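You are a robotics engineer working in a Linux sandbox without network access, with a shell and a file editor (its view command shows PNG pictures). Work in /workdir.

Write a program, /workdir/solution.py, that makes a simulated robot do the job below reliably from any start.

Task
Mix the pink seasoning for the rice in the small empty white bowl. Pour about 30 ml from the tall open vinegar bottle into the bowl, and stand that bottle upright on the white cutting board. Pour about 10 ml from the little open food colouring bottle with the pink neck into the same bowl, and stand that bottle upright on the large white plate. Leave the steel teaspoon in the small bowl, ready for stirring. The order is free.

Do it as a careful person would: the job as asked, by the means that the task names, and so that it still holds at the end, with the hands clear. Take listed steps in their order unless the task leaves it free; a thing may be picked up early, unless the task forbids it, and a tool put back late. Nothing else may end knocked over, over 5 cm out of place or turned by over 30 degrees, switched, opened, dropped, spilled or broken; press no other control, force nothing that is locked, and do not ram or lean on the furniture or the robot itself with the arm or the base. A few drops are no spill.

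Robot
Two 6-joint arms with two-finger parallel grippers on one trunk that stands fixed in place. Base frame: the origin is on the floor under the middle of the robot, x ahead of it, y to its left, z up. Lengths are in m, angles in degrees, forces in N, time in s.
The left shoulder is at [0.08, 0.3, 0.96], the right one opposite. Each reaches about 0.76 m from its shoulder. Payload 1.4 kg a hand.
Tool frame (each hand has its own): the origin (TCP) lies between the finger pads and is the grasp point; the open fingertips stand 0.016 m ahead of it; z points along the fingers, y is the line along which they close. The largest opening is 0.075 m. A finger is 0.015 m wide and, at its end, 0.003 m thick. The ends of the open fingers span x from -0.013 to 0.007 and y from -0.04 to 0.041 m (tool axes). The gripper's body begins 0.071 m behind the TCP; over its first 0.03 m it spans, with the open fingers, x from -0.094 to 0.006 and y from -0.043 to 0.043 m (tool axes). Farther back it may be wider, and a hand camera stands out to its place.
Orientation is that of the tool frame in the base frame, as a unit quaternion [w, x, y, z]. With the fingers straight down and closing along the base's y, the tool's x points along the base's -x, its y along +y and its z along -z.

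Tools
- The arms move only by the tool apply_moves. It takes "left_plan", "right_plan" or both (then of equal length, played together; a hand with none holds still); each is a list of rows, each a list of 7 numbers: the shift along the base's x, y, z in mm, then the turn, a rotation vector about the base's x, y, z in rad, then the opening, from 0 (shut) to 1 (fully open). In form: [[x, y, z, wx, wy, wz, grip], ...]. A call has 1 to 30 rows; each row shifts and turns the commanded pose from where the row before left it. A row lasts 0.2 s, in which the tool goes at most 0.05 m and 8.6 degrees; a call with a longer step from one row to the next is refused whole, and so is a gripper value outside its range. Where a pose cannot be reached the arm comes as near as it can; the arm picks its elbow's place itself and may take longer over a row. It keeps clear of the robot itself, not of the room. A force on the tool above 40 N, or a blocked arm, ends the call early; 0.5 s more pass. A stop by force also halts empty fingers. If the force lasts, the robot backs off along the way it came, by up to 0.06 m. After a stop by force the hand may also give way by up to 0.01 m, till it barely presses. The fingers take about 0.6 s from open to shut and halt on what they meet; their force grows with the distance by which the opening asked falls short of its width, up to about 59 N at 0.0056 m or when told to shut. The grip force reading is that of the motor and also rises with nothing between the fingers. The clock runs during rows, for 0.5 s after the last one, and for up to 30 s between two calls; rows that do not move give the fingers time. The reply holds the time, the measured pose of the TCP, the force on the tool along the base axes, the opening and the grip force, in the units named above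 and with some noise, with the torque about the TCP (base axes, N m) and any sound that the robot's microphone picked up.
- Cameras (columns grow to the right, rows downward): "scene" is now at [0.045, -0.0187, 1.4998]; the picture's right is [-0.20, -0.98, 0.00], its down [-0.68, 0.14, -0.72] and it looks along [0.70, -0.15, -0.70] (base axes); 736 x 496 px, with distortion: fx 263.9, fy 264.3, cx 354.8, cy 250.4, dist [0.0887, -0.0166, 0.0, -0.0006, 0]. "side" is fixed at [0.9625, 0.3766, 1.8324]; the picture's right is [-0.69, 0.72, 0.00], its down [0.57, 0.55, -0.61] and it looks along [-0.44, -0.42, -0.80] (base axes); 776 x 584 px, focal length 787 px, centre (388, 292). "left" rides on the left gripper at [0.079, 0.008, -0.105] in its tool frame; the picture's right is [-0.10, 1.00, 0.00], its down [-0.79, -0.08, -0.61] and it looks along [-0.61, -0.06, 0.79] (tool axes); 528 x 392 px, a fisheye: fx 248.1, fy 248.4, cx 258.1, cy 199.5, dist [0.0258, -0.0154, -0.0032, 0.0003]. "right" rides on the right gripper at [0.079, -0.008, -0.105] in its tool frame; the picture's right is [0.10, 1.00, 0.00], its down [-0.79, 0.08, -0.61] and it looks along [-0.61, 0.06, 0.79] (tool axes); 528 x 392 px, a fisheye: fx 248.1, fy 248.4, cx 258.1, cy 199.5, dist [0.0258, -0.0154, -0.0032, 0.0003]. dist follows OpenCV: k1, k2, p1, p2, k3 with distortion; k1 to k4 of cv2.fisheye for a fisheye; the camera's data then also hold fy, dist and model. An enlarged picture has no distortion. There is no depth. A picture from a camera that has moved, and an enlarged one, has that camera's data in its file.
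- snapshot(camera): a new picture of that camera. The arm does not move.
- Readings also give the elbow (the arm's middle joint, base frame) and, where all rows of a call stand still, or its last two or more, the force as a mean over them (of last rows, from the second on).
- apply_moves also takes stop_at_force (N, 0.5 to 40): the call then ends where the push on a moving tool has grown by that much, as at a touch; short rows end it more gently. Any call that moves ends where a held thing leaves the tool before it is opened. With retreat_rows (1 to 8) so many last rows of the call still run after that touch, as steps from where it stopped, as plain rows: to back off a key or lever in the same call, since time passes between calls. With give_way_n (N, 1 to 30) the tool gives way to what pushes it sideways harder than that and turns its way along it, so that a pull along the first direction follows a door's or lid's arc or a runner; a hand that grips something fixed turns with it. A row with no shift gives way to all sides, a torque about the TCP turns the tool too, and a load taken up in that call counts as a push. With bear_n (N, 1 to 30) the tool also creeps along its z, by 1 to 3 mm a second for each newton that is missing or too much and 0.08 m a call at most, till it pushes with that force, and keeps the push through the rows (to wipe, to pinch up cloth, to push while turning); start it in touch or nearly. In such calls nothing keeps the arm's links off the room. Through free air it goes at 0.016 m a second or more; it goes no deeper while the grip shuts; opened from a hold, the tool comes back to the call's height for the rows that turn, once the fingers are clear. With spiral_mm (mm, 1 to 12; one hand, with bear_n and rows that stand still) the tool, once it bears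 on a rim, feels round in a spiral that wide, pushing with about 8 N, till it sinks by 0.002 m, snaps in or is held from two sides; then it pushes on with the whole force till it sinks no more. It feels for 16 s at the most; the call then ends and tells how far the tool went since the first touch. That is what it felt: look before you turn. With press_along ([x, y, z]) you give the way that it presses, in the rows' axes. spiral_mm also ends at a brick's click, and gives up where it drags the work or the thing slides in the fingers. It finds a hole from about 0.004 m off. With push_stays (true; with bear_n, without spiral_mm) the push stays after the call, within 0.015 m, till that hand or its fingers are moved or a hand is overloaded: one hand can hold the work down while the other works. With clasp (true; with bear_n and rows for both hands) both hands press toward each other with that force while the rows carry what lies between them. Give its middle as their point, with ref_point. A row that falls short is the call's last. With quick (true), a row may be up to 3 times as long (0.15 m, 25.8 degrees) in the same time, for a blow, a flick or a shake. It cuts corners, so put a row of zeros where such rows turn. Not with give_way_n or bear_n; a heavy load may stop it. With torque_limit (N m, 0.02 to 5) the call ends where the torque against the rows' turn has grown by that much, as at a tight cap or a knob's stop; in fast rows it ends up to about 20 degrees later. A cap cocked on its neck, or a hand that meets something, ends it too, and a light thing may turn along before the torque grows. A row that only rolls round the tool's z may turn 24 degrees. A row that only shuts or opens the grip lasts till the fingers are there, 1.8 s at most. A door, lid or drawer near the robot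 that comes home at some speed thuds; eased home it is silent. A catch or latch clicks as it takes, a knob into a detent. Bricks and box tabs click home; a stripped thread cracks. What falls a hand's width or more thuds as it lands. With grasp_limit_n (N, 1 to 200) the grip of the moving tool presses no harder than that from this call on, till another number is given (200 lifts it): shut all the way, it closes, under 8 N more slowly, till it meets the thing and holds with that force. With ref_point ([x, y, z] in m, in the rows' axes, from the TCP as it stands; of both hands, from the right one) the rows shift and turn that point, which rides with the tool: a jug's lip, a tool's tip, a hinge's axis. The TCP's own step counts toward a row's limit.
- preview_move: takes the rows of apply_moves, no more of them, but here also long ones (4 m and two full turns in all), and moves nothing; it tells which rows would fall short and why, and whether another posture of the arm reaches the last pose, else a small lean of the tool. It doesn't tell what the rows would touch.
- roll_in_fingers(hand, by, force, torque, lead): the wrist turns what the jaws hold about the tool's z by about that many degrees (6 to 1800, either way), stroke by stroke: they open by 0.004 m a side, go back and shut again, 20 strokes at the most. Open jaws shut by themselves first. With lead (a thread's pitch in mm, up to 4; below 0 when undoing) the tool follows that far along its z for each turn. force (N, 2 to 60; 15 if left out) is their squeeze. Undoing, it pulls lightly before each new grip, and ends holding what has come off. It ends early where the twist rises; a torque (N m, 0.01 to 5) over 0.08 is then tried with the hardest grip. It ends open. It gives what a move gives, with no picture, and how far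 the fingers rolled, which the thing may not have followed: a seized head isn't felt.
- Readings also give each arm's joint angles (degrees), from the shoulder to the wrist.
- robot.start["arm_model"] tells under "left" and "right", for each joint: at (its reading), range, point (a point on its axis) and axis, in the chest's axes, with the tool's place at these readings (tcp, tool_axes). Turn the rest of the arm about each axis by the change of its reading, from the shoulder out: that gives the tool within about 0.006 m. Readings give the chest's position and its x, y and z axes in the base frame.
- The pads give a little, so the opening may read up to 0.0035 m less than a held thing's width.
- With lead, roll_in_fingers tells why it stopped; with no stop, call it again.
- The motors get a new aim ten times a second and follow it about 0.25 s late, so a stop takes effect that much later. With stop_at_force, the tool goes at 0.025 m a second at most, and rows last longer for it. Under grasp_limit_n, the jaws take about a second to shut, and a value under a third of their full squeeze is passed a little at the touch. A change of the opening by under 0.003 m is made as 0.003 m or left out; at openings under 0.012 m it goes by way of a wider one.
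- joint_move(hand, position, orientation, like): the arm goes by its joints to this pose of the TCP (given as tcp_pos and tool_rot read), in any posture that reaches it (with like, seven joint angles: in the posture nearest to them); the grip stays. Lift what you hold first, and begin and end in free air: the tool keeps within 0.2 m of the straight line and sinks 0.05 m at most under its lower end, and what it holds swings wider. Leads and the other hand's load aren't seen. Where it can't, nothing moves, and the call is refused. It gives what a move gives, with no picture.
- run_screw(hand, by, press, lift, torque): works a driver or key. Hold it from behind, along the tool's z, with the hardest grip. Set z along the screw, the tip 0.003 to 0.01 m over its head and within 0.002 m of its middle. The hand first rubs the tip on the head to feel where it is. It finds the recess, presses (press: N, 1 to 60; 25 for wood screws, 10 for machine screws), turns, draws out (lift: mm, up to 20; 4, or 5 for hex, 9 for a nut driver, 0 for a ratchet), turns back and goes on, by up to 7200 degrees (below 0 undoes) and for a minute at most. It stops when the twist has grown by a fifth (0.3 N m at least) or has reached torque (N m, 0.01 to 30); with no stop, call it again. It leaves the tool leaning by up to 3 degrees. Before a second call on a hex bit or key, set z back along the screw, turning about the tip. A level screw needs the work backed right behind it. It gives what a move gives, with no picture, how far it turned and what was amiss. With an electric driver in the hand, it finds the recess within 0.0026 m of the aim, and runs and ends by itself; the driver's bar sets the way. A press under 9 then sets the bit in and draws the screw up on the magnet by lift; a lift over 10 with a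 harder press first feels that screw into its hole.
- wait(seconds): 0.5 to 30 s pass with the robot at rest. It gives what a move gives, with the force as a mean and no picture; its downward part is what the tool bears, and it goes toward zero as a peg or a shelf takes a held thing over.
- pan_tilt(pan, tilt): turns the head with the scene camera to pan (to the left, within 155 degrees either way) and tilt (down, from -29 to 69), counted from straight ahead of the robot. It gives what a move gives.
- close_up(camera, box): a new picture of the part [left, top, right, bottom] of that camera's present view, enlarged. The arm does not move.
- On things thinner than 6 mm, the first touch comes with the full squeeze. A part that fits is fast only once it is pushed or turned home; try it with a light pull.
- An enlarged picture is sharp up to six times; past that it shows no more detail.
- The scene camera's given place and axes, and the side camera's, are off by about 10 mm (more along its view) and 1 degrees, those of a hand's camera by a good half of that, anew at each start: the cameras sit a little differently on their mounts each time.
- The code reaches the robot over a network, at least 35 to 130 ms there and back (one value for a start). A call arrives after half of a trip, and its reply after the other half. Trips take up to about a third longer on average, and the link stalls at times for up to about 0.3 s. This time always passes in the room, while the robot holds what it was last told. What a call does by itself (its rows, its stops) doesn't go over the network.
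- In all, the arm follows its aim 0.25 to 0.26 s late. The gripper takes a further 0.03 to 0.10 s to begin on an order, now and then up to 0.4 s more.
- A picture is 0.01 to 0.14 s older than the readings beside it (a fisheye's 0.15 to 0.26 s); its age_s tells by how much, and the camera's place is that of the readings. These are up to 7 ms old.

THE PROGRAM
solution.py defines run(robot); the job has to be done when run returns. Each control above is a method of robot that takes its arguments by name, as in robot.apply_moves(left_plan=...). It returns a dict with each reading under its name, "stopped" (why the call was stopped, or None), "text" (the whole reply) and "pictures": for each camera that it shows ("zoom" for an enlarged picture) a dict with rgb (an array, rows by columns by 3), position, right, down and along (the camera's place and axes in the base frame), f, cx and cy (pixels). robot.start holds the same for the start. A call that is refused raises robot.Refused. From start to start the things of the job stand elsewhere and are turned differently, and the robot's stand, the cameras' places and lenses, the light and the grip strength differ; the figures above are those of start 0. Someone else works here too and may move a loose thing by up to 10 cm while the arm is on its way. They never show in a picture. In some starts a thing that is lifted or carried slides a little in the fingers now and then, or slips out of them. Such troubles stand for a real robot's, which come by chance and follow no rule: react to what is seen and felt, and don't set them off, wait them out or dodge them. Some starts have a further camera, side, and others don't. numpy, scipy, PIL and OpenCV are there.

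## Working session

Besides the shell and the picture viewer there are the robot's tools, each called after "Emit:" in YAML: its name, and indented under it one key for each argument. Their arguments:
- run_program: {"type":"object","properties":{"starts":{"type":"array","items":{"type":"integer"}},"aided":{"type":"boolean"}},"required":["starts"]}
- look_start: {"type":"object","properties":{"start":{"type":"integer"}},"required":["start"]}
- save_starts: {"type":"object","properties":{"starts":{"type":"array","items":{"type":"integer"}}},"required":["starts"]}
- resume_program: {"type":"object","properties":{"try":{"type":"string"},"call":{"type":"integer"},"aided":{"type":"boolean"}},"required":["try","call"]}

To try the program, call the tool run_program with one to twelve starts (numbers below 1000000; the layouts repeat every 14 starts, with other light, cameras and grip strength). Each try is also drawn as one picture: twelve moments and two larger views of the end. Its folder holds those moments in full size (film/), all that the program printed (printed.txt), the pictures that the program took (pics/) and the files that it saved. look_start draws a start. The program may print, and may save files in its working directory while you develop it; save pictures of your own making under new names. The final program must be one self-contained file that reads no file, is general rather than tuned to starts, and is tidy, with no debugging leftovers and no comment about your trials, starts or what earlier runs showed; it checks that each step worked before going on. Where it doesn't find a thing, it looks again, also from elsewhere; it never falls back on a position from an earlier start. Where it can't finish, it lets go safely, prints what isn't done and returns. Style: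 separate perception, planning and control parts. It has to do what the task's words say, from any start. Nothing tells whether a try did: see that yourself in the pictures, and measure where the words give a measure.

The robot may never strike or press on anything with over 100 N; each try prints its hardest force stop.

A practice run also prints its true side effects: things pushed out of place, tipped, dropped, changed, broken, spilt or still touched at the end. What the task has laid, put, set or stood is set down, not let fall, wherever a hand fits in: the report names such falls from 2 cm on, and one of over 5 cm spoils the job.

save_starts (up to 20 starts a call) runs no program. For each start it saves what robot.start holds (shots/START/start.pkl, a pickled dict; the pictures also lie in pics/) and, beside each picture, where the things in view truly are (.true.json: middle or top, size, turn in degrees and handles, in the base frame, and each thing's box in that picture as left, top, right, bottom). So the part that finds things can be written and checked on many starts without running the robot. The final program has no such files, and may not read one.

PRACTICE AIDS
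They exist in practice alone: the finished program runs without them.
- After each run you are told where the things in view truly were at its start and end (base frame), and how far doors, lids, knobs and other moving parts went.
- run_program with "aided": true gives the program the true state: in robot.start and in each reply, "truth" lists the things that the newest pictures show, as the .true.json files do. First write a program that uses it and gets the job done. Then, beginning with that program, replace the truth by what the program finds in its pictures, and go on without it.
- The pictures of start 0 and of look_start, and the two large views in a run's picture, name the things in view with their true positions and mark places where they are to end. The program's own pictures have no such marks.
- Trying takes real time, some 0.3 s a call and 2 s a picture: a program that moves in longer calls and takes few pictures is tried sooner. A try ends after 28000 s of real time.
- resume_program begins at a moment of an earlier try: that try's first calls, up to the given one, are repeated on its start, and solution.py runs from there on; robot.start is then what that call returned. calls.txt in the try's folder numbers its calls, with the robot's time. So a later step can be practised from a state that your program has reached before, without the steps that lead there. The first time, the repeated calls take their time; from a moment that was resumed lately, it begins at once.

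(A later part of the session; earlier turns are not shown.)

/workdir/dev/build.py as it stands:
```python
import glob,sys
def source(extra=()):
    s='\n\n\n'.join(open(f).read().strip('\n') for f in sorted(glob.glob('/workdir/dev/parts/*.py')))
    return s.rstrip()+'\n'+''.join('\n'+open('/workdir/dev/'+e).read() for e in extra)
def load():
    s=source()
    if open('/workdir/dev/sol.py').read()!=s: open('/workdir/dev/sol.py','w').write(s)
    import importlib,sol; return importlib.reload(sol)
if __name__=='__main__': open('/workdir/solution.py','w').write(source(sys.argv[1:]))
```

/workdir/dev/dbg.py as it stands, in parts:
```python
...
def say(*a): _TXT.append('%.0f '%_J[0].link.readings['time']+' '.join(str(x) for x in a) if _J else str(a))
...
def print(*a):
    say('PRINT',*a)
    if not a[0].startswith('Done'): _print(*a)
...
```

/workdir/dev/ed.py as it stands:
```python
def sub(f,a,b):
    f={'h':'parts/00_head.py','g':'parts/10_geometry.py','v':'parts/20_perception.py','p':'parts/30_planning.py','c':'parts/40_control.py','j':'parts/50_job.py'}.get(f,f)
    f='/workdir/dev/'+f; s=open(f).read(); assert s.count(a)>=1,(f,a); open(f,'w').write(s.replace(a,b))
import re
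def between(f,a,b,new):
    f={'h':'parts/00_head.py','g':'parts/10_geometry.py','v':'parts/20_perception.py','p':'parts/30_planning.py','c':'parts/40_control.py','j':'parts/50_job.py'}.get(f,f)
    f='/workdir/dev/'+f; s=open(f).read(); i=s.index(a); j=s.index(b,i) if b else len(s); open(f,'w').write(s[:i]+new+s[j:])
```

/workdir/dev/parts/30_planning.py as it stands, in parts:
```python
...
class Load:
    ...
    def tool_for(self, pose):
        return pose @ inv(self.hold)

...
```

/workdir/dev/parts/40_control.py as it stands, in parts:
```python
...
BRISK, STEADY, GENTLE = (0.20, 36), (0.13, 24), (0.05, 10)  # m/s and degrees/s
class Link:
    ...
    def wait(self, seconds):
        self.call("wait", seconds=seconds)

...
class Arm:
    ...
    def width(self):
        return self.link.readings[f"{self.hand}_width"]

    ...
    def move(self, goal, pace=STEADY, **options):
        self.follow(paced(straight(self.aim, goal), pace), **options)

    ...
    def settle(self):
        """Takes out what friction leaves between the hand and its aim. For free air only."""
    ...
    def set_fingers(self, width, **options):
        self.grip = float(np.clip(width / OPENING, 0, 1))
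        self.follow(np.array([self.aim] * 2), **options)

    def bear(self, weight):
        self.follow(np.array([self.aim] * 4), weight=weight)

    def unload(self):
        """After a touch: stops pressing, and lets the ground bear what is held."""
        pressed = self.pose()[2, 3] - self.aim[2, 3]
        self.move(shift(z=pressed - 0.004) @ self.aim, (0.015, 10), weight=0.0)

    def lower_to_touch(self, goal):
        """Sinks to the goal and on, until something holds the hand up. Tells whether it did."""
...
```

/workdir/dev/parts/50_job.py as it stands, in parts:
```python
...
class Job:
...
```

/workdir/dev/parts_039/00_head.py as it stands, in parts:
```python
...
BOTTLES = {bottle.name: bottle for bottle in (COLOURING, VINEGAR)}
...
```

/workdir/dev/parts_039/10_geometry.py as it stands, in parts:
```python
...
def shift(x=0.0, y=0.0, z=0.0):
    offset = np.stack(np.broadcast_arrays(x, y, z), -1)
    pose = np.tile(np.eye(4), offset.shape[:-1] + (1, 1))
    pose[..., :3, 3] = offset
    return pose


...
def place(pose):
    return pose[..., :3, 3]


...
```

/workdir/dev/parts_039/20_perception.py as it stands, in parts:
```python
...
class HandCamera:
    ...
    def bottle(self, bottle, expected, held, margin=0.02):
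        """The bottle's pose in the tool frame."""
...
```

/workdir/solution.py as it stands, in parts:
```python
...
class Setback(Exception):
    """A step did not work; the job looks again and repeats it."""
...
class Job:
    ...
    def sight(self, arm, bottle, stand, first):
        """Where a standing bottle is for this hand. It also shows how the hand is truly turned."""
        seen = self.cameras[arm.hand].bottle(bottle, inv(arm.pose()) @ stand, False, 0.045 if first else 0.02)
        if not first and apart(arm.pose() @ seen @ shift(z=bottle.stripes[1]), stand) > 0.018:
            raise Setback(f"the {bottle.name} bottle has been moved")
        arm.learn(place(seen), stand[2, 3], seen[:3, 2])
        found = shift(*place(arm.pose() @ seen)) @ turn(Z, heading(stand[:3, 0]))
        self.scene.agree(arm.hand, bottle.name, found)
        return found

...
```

View /workdir/runs/040_start200/film.png

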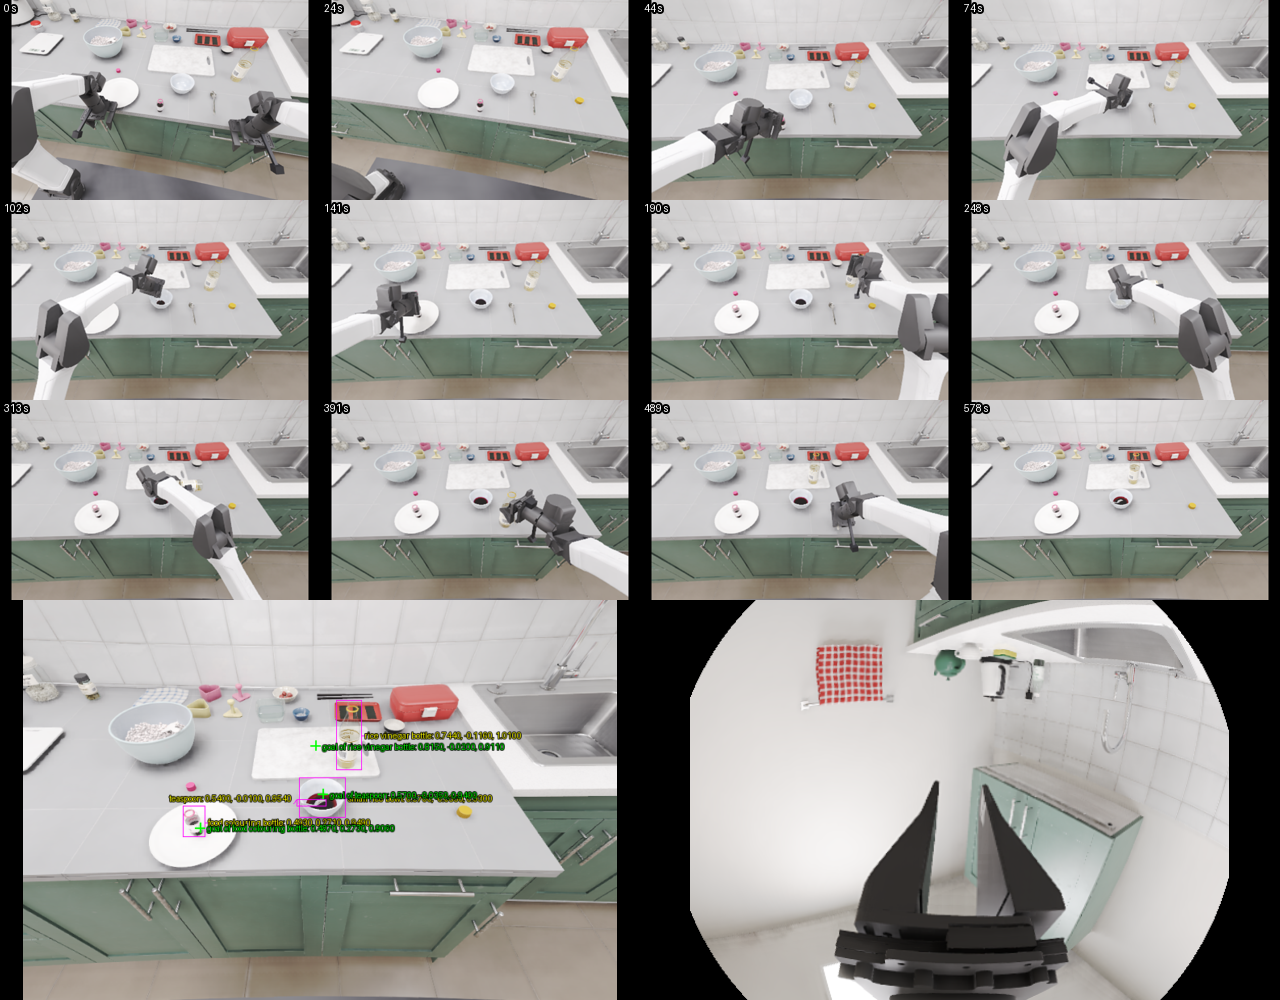

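```bash
cd /workdir/dev; cat > exp6.py <<'E'
# staged: the first grip on each bottle ends up at its neck, in the air, with the program unaware
Job.add_spoon=lambda s:True
_pick0=Job.pick; _staged=set()
def _pick(job,errand):
    arm=_pick0(job,errand); load=arm.load; b=BOTTLES[load.name]
    if load.name in _staged: return arm
    _staged.add(load.name)
    arm.lower_to_touch(load.tool_for(errand.stand)); arm.unload(); arm.load=None
    arm.set_fingers(load.opening,grasp_limit_n=200)
    arm.move(shift(z=.84*b.height-place(inv(load.hold))[2])@load.tool_for(errand.stand),GENTLE); arm.settle()
    arm.set_fingers(0,grasp_limit_n=b.squeeze); job.link.wait(.5); arm.bear(b.weight)
    arm.move(shift(z=.05)@arm.aim,GENTLE); arm.load=load; say('STAGED',arm.width())
    arm.move(shift(z=.005)@arm.aim,GENTLE)
    return arm
Job.pick=_pick
_dose0=Job.dose
def _dose(job,arm,bottle,dosing):
    if not arm.load.secure: return _dose0(job,arm,bottle,dosing)
    dosing.was_on_target=True; dosing.poured=bottle.dose; dosing.closed=True
Job.dose=_dose
E
python3 build.py dbg.py exp6.py
```

```text
(no output)
```

Emit:
run_program:
  starts: [1,4,10]
  aided: true

```text
start 1: the program ran to its end; ended at 332 s after 221 calls; force stops 0; side effects: none; picture: runs/041_start1/film.png
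truly, at the start (base frame, m): rice vinegar bottle middle [0.526, -0.28, 0.999], turned 117.0 degrees; small rice bowl middle [0.552, -0.116, 0.93], turned 173.0 degrees; board top [0.765, -0.07, 0.911], turned -88.0 degrees; food colouring bottle middle [0.42, 0.016, 0.943], turned 169.0 degrees; serving plate top [0.435, 0.205, 0.906], turned 89.0 degrees; teaspoon middle [0.379, -0.257, 0.907], turned 92.0 degrees; serving plate middle [0.435, 0.205, 0.91], turned 89.0 degrees; vinegar cap middle [0.5, -0.45, 0.908], turned -90.0 degrees; right unit drawer middle [0.577, -0.35, 0.78], slid to 0.0 (shut 0.0, open 0.475); colouring cap middle [0.6, 0.28, 0.908], turned -90.0 degrees; left middle cupboard door middle [0.379, 0.574, 0.51], turned to 0.0 degrees (shut 0.0, open 108.0)
truly, at the end (base frame, m): rice vinegar bottle middle [0.721, -0.168, 1.01], turned 101.0 degrees; small rice bowl middle [0.552, -0.116, 0.93], turned 173.0 degrees; board top [0.765, -0.07, 0.911], turned -89.0 degrees; food colouring bottle middle [0.43, 0.214, 0.949], turned 175.0 degrees; serving plate top [0.435, 0.205, 0.906], turned 89.0 degrees; teaspoon middle [0.379, -0.257, 0.907], turned 92.0 degrees; vinegar cap middle [0.5, -0.45, 0.908], turned -90.0 degrees
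truly, parts that move: right unit drawer slides from 0 (shut) to 475 (open) mm: 0 at the start, 0 to 0 on the way, 0 at the end; left middle cupboard door turns from 0 (shut) to 108 (open) degrees: 0 at the start, 0 to 0 on the way, 0 at the end; lunch box catch turns from 0 (shut) to 100 (open) degrees: 0 at the start, 0 to 0 on the way, 0 at the end
Trying again: the right arm has lost its hold
Trying again: the right arm has lost its hold
NOT done: spoon in the bowl

start 4: the program ran to its end; ended at 314 s after 218 calls; force stops 0; side effects: none; picture: runs/041_start4/film.png
truly, at the start (base frame, m): rice vinegar bottle middle [0.692, -0.32, 0.999], turned 90.0 degrees; small rice bowl middle [0.57, -0.035, 0.93], turned 4.0 degrees; board top [0.815, -0.02, 0.911], turned -88.0 degrees; food colouring bottle middle [0.425, 0.054, 0.943], turned 75.0 degrees; serving plate top [0.487, 0.273, 0.906], turned -20.0 degrees; teaspoon middle [0.507, -0.195, 0.907], turned -1.0 degrees; serving plate middle [0.487, 0.273, 0.91], turned -20.0 degrees; vinegar cap middle [0.55, -0.4, 0.908], turned -90.0 degrees; right unit drawer middle [0.627, -0.3, 0.78], slid to 0.0 (shut 0.0, open 0.475); colouring cap middle [0.65, 0.33, 0.908], turned -90.0 degrees; right middle cupboard door middle [0.429, 0.176, 0.51], turned to 0.0 degrees (shut 0.0, open 108.0)
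truly, at the end (base frame, m): rice vinegar bottle middle [0.745, -0.116, 1.01], turned 118.0 degrees; small rice bowl middle [0.57, -0.035, 0.93], turned 4.0 degrees; board top [0.815, -0.02, 0.911], turned -88.0 degrees; food colouring bottle middle [0.497, 0.274, 0.949], turned 104.0 degrees; serving plate top [0.487, 0.273, 0.906], turned -20.0 degrees; teaspoon middle [0.507, -0.195, 0.907], turned -1.0 degrees
truly, parts that move: right unit drawer slides from 0 (shut) to 475 (open) mm: 0 at the start, 0 to 0 on the way, 0 at the end; right middle cupboard door turns from 0 (shut) to 108 (open) degrees: 0 at the start, 0 to 0 on the way, 0 at the end; lunch box catch turns from 0 (shut) to 100 (open) degrees: 0 at the start, 0 to 0 on the way, 0 at the end; lunch box lid turns from 0 (shut) to 105 (open) degrees: -0 at the start, -0 to -0 on the way, -0 at the end
Trying again: the left arm has lost its hold
Trying again: the right arm has lost its hold
NOT done: spoon in the bowl

start 10: the program ran to its end; ended at 381 s after 258 calls; force stops 0; side effects: none; picture: runs/041_start10/film.png
truly, at the start (base frame, m): rice vinegar bottle middle [0.528, -0.256, 0.999], turned -111.0 degrees; small rice bowl middle [0.6, -0.107, 0.93], turned 179.0 degrees; board top [0.815, -0.02, 0.911], turned -88.0 degrees; food colouring bottle middle [0.512, 0.001, 0.943], turned 116.0 degrees; serving plate top [0.464, 0.208, 0.906], turned -1.0 degrees; teaspoon middle [0.441, -0.05, 0.907], turned 101.0 degrees; serving plate middle [0.464, 0.208, 0.91], turned -1.0 degrees; vinegar cap middle [0.55, -0.4, 0.908], turned -90.0 degrees; right unit drawer middle [0.627, -0.3, 0.78], slid to 0.0 (shut 0.0, open 0.475); colouring cap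 middle [0.65, 0.33, 0.908], turned -90.0 degrees; right middle cupboard door middle [0.429, 0.176, 0.51], turned to 0.0 degrees (shut 0.0, open 108.0)
truly, at the end (base frame, m): rice vinegar bottle middle [0.722, 0.109, 1.01], turned -85.0 degrees; small rice bowl middle [0.6, -0.107, 0.93], turned 179.0 degrees; board top [0.815, -0.02, 0.911], turned -88.0 degrees; food colouring bottle middle [0.464, 0.211, 0.949], turned 168.0 degrees; serving plate top [0.464, 0.208, 0.906], turned -1.0 degrees; teaspoon middle [0.441, -0.05, 0.907], turned 101.0 degrees
truly, parts that move: right unit drawer slides from 0 (shut) to 475 (open) mm: 0 at the start, 0 to 0 on the way, 0 at the end; right middle cupboard door turns from 0 (shut) to 108 (open) degrees: 0 at the start, 0 to 0 on the way, 0 at the end; lunch box catch turns from 0 (shut) to 100 (open) degrees: 0 at the start, 0 to 0 on the way, 0 at the end
Trying again: the right arm has lost its hold
Trying again: the vinegar bottle has slid in the fingers
Trying again: the right arm has lost its hold
NOT done: spoon in the bowl
```

```bash
cd /workdir/dev; python3 build.py; python3 tidy.py; cd ../runs; for s in 1 4 10; do echo == $s; grep -A14 STAGED 041_start$s/dbg.txt | grep -E "STAGED|RESUME|find_bottle|check_hold|lower_to|PRINT" | cut -c1-150; done; grep -B6 "has slid in" 041_start10/dbg.txt | cut -c1-150
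```

```text
1898 lines; long: []
trailing [] triple blank []
unused []
[]
[(1519, 'print(f"Giving up: {reason!r}")'), (1530, 'print(f"Trying again: {setback}")'), (1535, 'print(f"{\'Done\' if done else \'NOT done\'}: {what}")'), (1886, 'print(f"While letting go: {trouble!r}")')]
== 1
77 STAGED 0.0163
78 RESUME aim-pose [-4.  1.  1.] [ 0.1 -0.6  0. ] aimq [ 40.   8. 101.  15.   4.  -3.] [40.9, 11.2, 0.0, 94.6, 22.0, 87.0, -2.9] w 0.0163 0.0 [0.423 0
78 PRINT Trying again: the right arm has lost its hold
101 [71 p20] find_bottle col True 0.88 [-5. -0. -7.] [-0.6 -3.   0. ] ([0.419, 0.01, 0.968], 1)
101 [71 p20] check_hold True secure False [0.007 0.    0.075] 36.9
106 [74 p21] find_bottle col True 0.92 [-0.  0.  0.] [-0.4 -0.3 -0. ] ([0.424, 0.013, 0.973], 3)
106 [74 p21] check_hold False secure False [0.007 0.    0.075] 36.9
110 [77 p21] lower_to_touch True [6. 5. 0.]
112 [79 p22] find_bottle col True 0.92 [-0. -0.  0.] [-0.8 -0.1 -0. ] ([0.43, 0.017, 0.943], 2)
112 [79 p22] check_hold False secure False [0.007 0.    0.075] 36.9
232 STAGED 0.0277
234 RESUME aim-pose [-5.  2. -1.] [-0.3 -0.4 -0.6] aimq [-10.   7.  93.  12.  45. -17.] [-10.2, 7.6, 0.0, 91.9, 14.3, 44.5, -17.3] w 0.0277 0.0 [ 0.54
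234 PRINT Trying again: the right arm has lost its hold
256 [170 p52] find_bottle vin True 0.96 [-3.  1. -4.] [ 0.5 -1.4  0. ] ([0.449, 0.039, 1.023], 1)
256 [170 p52] check_hold True secure False [ 0.011 -0.     0.166] 17.0
259 [172 p53] find_bottle vin True 0.96 [-0.  1.  0.] [ 0.5 -0.  -0. ] ([0.45, 0.04, 1.028], 1)
259 [172 p53] check_hold False secure False [ 0.011 -0.     0.166] 17.0
264 [175 p53] lower_to_touch True [2. 0. 1.]
266 [177 p54] find_bottle vin True 0.96 [-2.  0. -0.] [ 0.3  2.1 -0. ] ([0.453, 0.041, 0.999], 1)
266 [177 p54] check_hold True secure False [ 0.011 -0.     0.167] 14.9
== 4
70 STAGED 0.016
72 RESUME aim-pose [-2. -1.  1.] [ 0.1 -0.2  0.1] aimq [-34.  -2. 113.  12.   3.  -2.] [35.0, 1.1, 0.0, 106.9, 19.4, 95.3, 1.0] w 0.016 0.0 [0.429 0.0
72 PRINT Trying again: the left arm has lost its hold
93 [67 p20] find_bottle col True 0.96 [-7. -0. -7.] [ 0.3 -2.  -0. ] ([0.418, 0.047, 0.967], 1)
93 [67 p20] check_hold True secure False [ 0.007 -0.     0.076] 34.6
96 [69 p21] find_bottle col True 0.96 [ 0. -0. -0.] [0.2 0.3 0. ] ([0.424, 0.042, 0.974], 3)
96 [69 p21] check_hold False secure False [ 0.007 -0.     0.076] 34.6
100 [72 p21] lower_to_touch True [ 5. -3. -0.]
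102 [74 p22] find_bottle col True 1.00 [ 0. -0. -0.] [0.2 0.7 0. ] ([0.429, 0.038, 0.943], 1)
102 [74 p22] check_hold False secure False [ 0.007 -0.     0.076] 34.6
216 STAGED 0.026
218 RESUME aim-pose [-9. -1. -0.] [ 0.2 -1.   0.3] aimq [ 1. 29. 73. -3. -8.  1.] [0.3, 29.7, 0.0, 70.7, -0.4, 97.3, 5.8] w 0.026 0.0 [ 0.691 -0.313  
218 PRINT Trying again: the right arm has lost its hold
239 [166 p52] find_bottle vin True 1.00 [ 4.  1. -9.] [0.8 1.2 0. ] ([0.424, 0.104, 1.021], 2)
239 [166 p52] check_hold True secure False [-0.005  0.     0.174] 7.2
243 [168 p53] find_bottle vin True 1.00 [0. 1. 0.] [ 0.8 -0.  -0. ] ([0.422, 0.101, 1.029], 1)
243 [168 p53] check_hold False secure False [-0.005  0.     0.174] 7.2
247 [171 p53] lower_to_touch True [ 1. -0.  0.]
249 [173 p54] find_bottle vin True 1.00 [-1.  1. -0.] [ 0.6  1.2 -0. ] ([0.423, 0.102, 0.999], 0)
249 [173 p54] check_hold False secure False [-0.005  0.     0.174] 7.2
== 10
75 STAGED 0.016
77 RESUME aim-pose [ 1. -1.  2.] [ 0.  -0.2 -0.1] aimq [ 38.  21.  85.  18. -19.  13.] [38.7, 23.5, 0.0, 79.0, 24.4, 111.3, 10.8] w 0.016 0.0 [ 0.512 
77 PRINT Trying again: the right arm has lost its hold
97 [69 p20] find_bottle col True 1.00 [-7. -0. -7.] [-0.4 -2.7 -0. ] ([0.421, -0.203, 0.969], 1)
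97 [69 p20] check_hold True secure False [0.007 0.    0.076] 35.1
104 [73 p21] find_bottle col True 1.00 [0. 0. 0.] [-0.4 -2.3  0. ] ([0.489, 0.007, 0.975], 0)
104 [73 p21] check_hold True secure False [0.009 0.    0.075] 37.5
108 [76 p22] find_bottle col True 1.00 [ 0.  0. -0.] [-0.3  0.3 -0. ] ([0.488, 0.005, 0.973], 2)
108 [76 p22] check_hold False secure False [0.009 0.    0.075] 37.5
112 [79 p22] lower_to_touch True [5. 3. 1.]
271 STAGED 0.0253
273 RESUME aim-pose [-4. -0.  0.] [ 0.2 -0.5 -0.2] aimq [ 6.  3. 98.  6.  2. -1.] [7.1, 2.8, 0.0, 96.8, 6.4, 92.0, -4.6] w 0.0253 0.0 [ 0.561 -0.247  
273 PRINT Trying again: the right arm has lost its hold
291 [199 p64] find_bottle vin True 1.00 [-10.  -1.  -5.] [-1.  -0.5 -0. ] ([0.448, -0.202, 1.026], 0)
291 [199 p64] check_hold True secure False [ 0.015 -0.     0.171] 18.0
295 [202 p65] find_bottle vin True 0.96 [0. 0. 0.] [-0.1 -0.1 -0. ] ([0.458, -0.199, 1.025], 1)
295 [202 p65] check_hold False secure False [ 0.015 -0.     0.171] 18.0
300 [205 p65] lower_to_touch True [1. 1. 3.]
302 [207 p66] find_bottle vin True 0.96 [-2. -0.  0.] [-0.4  1.5 -0. ] ([0.458, -0.2, 0.999], 1)
302 [207 p66] check_hold True secure False [ 0.015 -0.     0.171] 16.5
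213 [148 p48] check_hold True secure False [ 0.023 -0.     0.096] 16.6
213 [149 p49] find_bottle vin True 0.92 [-0.  1.  0.] [-2.9 -0.2  0. ] ([0.528, -0.252, 1.026], 2)
213 [149 p49] check_hold False secure False [ 0.023 -0.     0.096] 16.6
217 [151 p49] lower_to_touch True [-1.  0.  5.]
219 [153 p50] find_bottle vin True 0.88 [-0.  1.  0.] [ 0.5 -0.1 -0. ] ([0.543, -0.25, 1.0], 2)
219 [153 p50] check_hold False secure False [ 0.023 -0.     0.096] 16.6
223 PRINT Trying again: the vinegar bottle has slid in the fingers
```

```bash
cd /workdir/runs; awk '$1>=180 && $1<=225' 041_start10/dbg.txt | grep -v -E "update unseen|refit_outline" | cut -c1-170; cd ../dev; sed -n 1,140p parts/10_geometry.py
```

```text
193 [130 p42] find_bottle vin False 1.00 [-4. -0.  6.] [-2.5 -3.5  0. ] ([0.528, -0.256, 0.999], 0)
193 [130 p42] agree right [-6. 11.  0.] rise -10 skew [0. 0. 0.] [-2.2  1.2  4.5]
196 [133 p43] find_bottle vin False 1.00 [-1.  0. -0.] [-0.4  0.  -0. ] ([0.528, -0.256, 0.999], 0)
196 [133 p43] agree right [-7. 11.  0.] rise -10 skew [0. 0. 0.] [-2.3  1.2  4.9]
199 [136 p44] find_bottle vin False 1.00 [ 0. -1. -1.] [ 0.1 -0.   0. ] ([0.528, -0.256, 0.999], 0)
199 [136 p44] agree right [-6. 10.  0.] rise -9 skew [0. 0. 0.] [-2.3  1.2  4.8]
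202 [138 p45] find_bottle vin False 0.58 [16. -1. -3.] [0.  1.1 0. ] ([0.528, -0.256, 0.999], 0)
202 [140 p47] agree right [ 9. 11.  0.] rise -6 skew [0. 0. 0.] [-2.2  0.1  4.8]
213 [148 p48] find_bottle vin True 0.92 [-16.   1.   1.] [-2.5 -1.6 -0. ] ([0.528, -0.252, 1.026], 2)
213 [148 p48] check_hold True secure False [ 0.023 -0.     0.096] 16.6
213 [149 p49] find_bottle vin True 0.92 [-0.  1.  0.] [-2.9 -0.2  0. ] ([0.528, -0.252, 1.026], 2)
213 [149 p49] check_hold False secure False [ 0.023 -0.     0.096] 16.6
217 [151 p49] lower_to_touch True [-1.  0.  5.]
219 [153 p50] find_bottle vin True 0.88 [-0.  1.  0.] [ 0.5 -0.1 -0. ] ([0.543, -0.25, 1.0], 2)
219 [153 p50] check_hold False secure False [ 0.023 -0.     0.096] 16.6
223 PRINT Trying again: the vinegar bottle has slid in the fingers
# ======================================================================================
# Geometry
# ======================================================================================

X, Y, Z = range(3)
HANDS = ("left", "right")
SHOULDER = {"left": np.array([0.06, 0.3, 0.96]), "right": np.array([0.06, -0.3, 0.96])}
UPPER_ARM, FOREARM, WRIST, FLANGE = 0.264, (0.245, 0.060), 0.074, (0.044, 0.0, 0.1663)
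JOINT_MIN = np.array([-140, -88, 2, -88, -88, -118])
JOINT_MAX = np.array([140, 118, 175, 88, 88, 118])
OPENING = 0.075


def shift(x=0.0, y=0.0, z=0.0):
    offset = np.stack(np.broadcast_arrays(x, y, z), -1)
    pose = np.tile(np.eye(4), offset.shape[:-1] + (1, 1))
    pose[..., :3, 3] = offset
    return pose


def turn(axis, degrees):
    angle = np.radians(degrees)
    i, j = (axis + 1) % 3, (axis + 2) % 3
    pose = np.tile(np.eye(4), np.shape(angle) + (1, 1))
    pose[..., i, i] = pose[..., j, j] = np.cos(angle)
    pose[..., j, i], pose[..., i, j] = np.sin(angle), -np.sin(angle)
    return pose


LEVEL_TOOL = turn(Y, 90)  # fingers along +x, camera below


def place(pose):
    return pose[..., :3, 3]


def carry(pose, points):
    """The points of a frame, in the frame that its pose is given in."""
    return points @ np.swapaxes(pose[..., :3, :3], -1, -2) + pose[..., None, :3, 3]


def heading(vector):
    return np.degrees(np.arctan2(vector[..., 1], vector[..., 0]))


def tilt(pose):
    return np.degrees(np.arccos(np.clip(pose[..., 2, 2], -1, 1)))


def apart(a, b):
    """Distance of two poses over the counter."""
    return norm(place(a)[..., :2] - place(b)[..., :2], axis=-1)


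def step_between(a, b):
    """Shift and rotation vector (rad) that lead from pose a to pose b."""
    return place(b) - place(a), Rotation.from_matrix(b[:3, :3] @ a[:3, :3].T).as_rotvec()


def stepped(pose, move, spin):
    result = shift(*move) @ pose
    result[:3, :3] = Rotation.from_rotvec(spin).as_matrix() @ pose[:3, :3]
    return result


def circle(radius, z, degrees):
    angle = np.radians(degrees)
    return np.stack(np.broadcast_arrays(radius * np.cos(angle), radius * np.sin(angle), z), -1)


def grid(*axes):
    """All combinations of the given values, one flat array for each axis."""
    return [values.ravel() for values in np.meshgrid(*axes, indexing="ij")]


def on_board(board, points, margin):
    local = carry(inv(board), points)
    return (np.abs(local[..., :2]) < BOARD_SIZE / 2 - margin).all(-1)


def links(hand, joints):
    """Poses of the forearm, the wrist and the tool."""
    q = np.moveaxis(joints, -1, 0)
    forearm = (shift(*SHOULDER[hand]) @ turn(Z, q[0]) @ shift(0.02) @ turn(Y, q[1])
               @ shift(z=UPPER_ARM) @ turn(Y, q[2] - 90))
    wrist = forearm @ shift(FOREARM[0], 0, FOREARM[1]) @ turn(Y, q[3]) @ shift(WRIST)
    return forearm, wrist, wrist @ turn(Z, q[4]) @ turn(X, q[5]) @ LEVEL_TOOL @ shift(*FLANGE)


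def joints_for(hand, tool):
    """Joint angles for a tool pose, or for the nearest within reach, and the room left (degrees, or 2 mm)."""
    wrist = place(tool @ inv(shift(*FLANGE))) - SHOULDER[hand]
    yaw = heading(wrist)
    local = turn(Z, -yaw) @ tool @ LEVEL_TOOL.T
    pitch = np.arctan2(-local[..., 2, 0], local[..., 0, 0])
    swing = np.arcsin(np.clip(local[..., 1, 0], -1, 1))
    roll = np.arctan2(-local[..., 1, 2], local[..., 1, 1])
    out = norm(wrist[..., :2], axis=-1) - 0.02 - WRIST * np.cos(pitch)
    up = wrist[..., 2] + WRIST * np.sin(pitch)
    forearm = np.hypot(*FOREARM)
    spare = UPPER_ARM + forearm - np.hypot(out, up)
    out, up = np.array([out, up]) * (1 + np.minimum(spare - 0.002, 0) / np.hypot(out, up))
    span = np.hypot(out, up)
    cosine = (span ** 2 + UPPER_ARM ** 2 - forearm ** 2) / (2 * span * UPPER_ARM)
    rise = np.arctan2(up, out) + np.arccos(np.clip(cosine, -1, 1))
    dip = (np.arctan2(FOREARM[1], FOREARM[0])
           - np.arctan2(up - UPPER_ARM * np.sin(rise), out - UPPER_ARM * np.cos(rise)))
    joints = np.stack([yaw, *np.degrees([np.pi / 2 - rise, dip + rise, pitch - dip, swing, roll])], -1)
    room = np.minimum(joints - JOINT_MIN, JOINT_MAX - joints).min(-1)
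    return joints, np.minimum(room, spare * 500)


def within_reach(hand, tools):
    """The nearest poses that the arm can take; they give up a little of their turn to keep their place."""
    for part in (0.25,) * 15 + (1,):
        joints = joints_for(hand, tools)[0]
        reached = links(hand, joints + part * (np.clip(joints, JOINT_MIN + 1, JOINT_MAX - 1) - joints))[2]
        tools = shift(*(place(tools) - place(reached)).T) @ reached
    return reached


def hand_balls(opening):
    """Balls (x, y, z, radius) in the tool frame that cover the gripper and its camera."""
    finger = ((0, 0.011, 0.005), (-0.003, 0, 0.007), (-0.002, -0.015, 0.008), (-0.018, -0.015, 0.008),
              (-0.004, -0.032, 0.011), (-0.033, -0.03, 0.008), (-0.006, -0.052, 0.015),
              (-0.03, -0.052, 0.013), (-0.055, -0.05, 0.011), (-0.082, -0.055, 0.009))
    return np.array([(x, side * (opening / 2 + 0.8 * r), z, r) for side in (1, -1) for x, z, r in finger]
                    + [(x, y, -0.076, 0.015) for x in (-0.083, -0.057, -0.031, -0.005)
                       for y in (-0.032, 0, 0.032)]
                    + [(-0.044, 0, z, 0.034) for z in (-0.105, -0.14, -0.175)]
                    + [(x, 0, -0.12, 0.011) for x in (0, 0.02, 0.04, 0.06)]
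                    + [(0.087, 0, -0.116, 0.021)])


FINGER_EDGE = np.array([(-0.005, 0, 0.016), (-0.049, 0, -0.031), (-0.093, 0, -0.051)])
WRIST_BALLS = np.array([(0, 0, 0.055, 0.042), (-0.04, 0, 0.01, 0.04), (-WRIST, 0, 0, 0.045)])
FOREARM_BALLS = np.array([(FOREARM[0] * t, 0, FOREARM[1] * t, 0.045) for t in (0, 0.2, 0.4, 0.6, 0.8)])
```

```bash
cd /workdir/dev; cat > h4.py <<'E'
import glob,re,numpy as np,collections
R=collections.defaultdict(list)
for f in sorted(glob.glob('../runs/03[0-9]_*/dbg.txt')+glob.glob('../runs/04[0-9]_*/dbg.txt')):
    k=None
    for l in open(f):
        if 'plan_errand' in l: k=0
        m=re.search(r'find_bottle (\w+) False ([\d.]+) \[(.*?)\] \[(.*?)\]',l)
        if m and k is not None and float(m[2])>.55:
            d=np.array(m[3].split(),float); r=np.array(m[4].split(),float)
            R[m[1],k].append((np.hypot(*d[:2]),abs(d[2]),np.hypot(*r[:2]),float(m[2]),f.split('/')[-2])); k+=1
for key in sorted(R):
    a=np.array([r[:4] for r in R[key]]); print(key,len(a),'xy',np.percentile(a[:,0],[50,90,99,100]).round(0),'z',np.percentile(a[:,1],[90,99,100]).round(0),'rot',np.percentile(a[:,2],[90,99,100]).round(1),'score',np.percentile(a[:,3],[0,2,10,50]).round(2))
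    if key[1]>0: print('   ',[(round(r[0]),r[3],r[4]) for r in R[key] if r[0]>7])
E
python3 h4.py
```

```text
('col', 0) 143 xy [ 7. 19. 34. 37.] z [16. 21. 24.] rot [4.  5.2 5.5] score [0.67 0.71 0.79 0.96]
('col', 1) 139 xy [2. 4. 5. 5.] z [2. 2. 3.] rot [1.9 3.  3.7] score [0.88 0.92 0.92 1.  ]
    []
('col', 2) 139 xy [1. 3. 5. 6.] z [2. 3. 3.] rot [1.2 1.6 2.2] score [0.88 0.88 0.92 1.  ]
    []
('col', 3) 139 xy [1. 3. 5. 5.] z [2. 3. 3.] rot [2.1 3.2 3.2] score [0.67 0.74 0.83 0.96]
    []
('vin', 0) 110 xy [ 8. 16. 25. 25.] z [17. 25. 25.] rot [4.  5.9 6.5] score [0.83 0.89 1.   1.  ]
('vin', 1) 105 xy [1. 3. 5. 9.] z [1. 2. 4.] rot [0.8 2.6 4.3] score [0.96 0.96 1.   1.  ]
    [(9, 1.0, '041_start1')]
('vin', 2) 105 xy [ 1.  4.  6. 12.] z [1. 2. 5.] rot [0.5 1.9 5.3] score [0.88 0.92 0.96 1.  ]
    [(12, 0.96, '030_start217')]
('vin', 3) 104 xy [ 1.  3.  5. 16.] z [1. 1. 3.] rot [1.1 1.7 2.1] score [0.58 0.67 0.8  0.88]
    [(16, 0.58, '041_start10')]
```

```bash
cd /workdir/dev; cat > ed_c.py <<'E'
from ed import *
sub('j','''stand) > 0.018:
            raise Setback(f"the {bottle.name} bottle has been moved")''','''stand) > 0.011:
            raise Setback(f"the {bottle.name} bottle is not where it was just seen")''')
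E
python3 ed_c.py; python3 build.py; python3 tidy.py | head -3; python3 -c "import ast;ast.parse(open('../solution.py').read())"; grep -n -E "pickle|open\(|truth|imwrite" ../solution.py; cp ../solution.py final_042.py; cp -r parts parts_042; md5sum ../solution.py
```

```text
1898 lines; long: []
trailing [] triple blank []
unused []
35f40f02f61804ae43ef749e872f5750  ../solution.py
```

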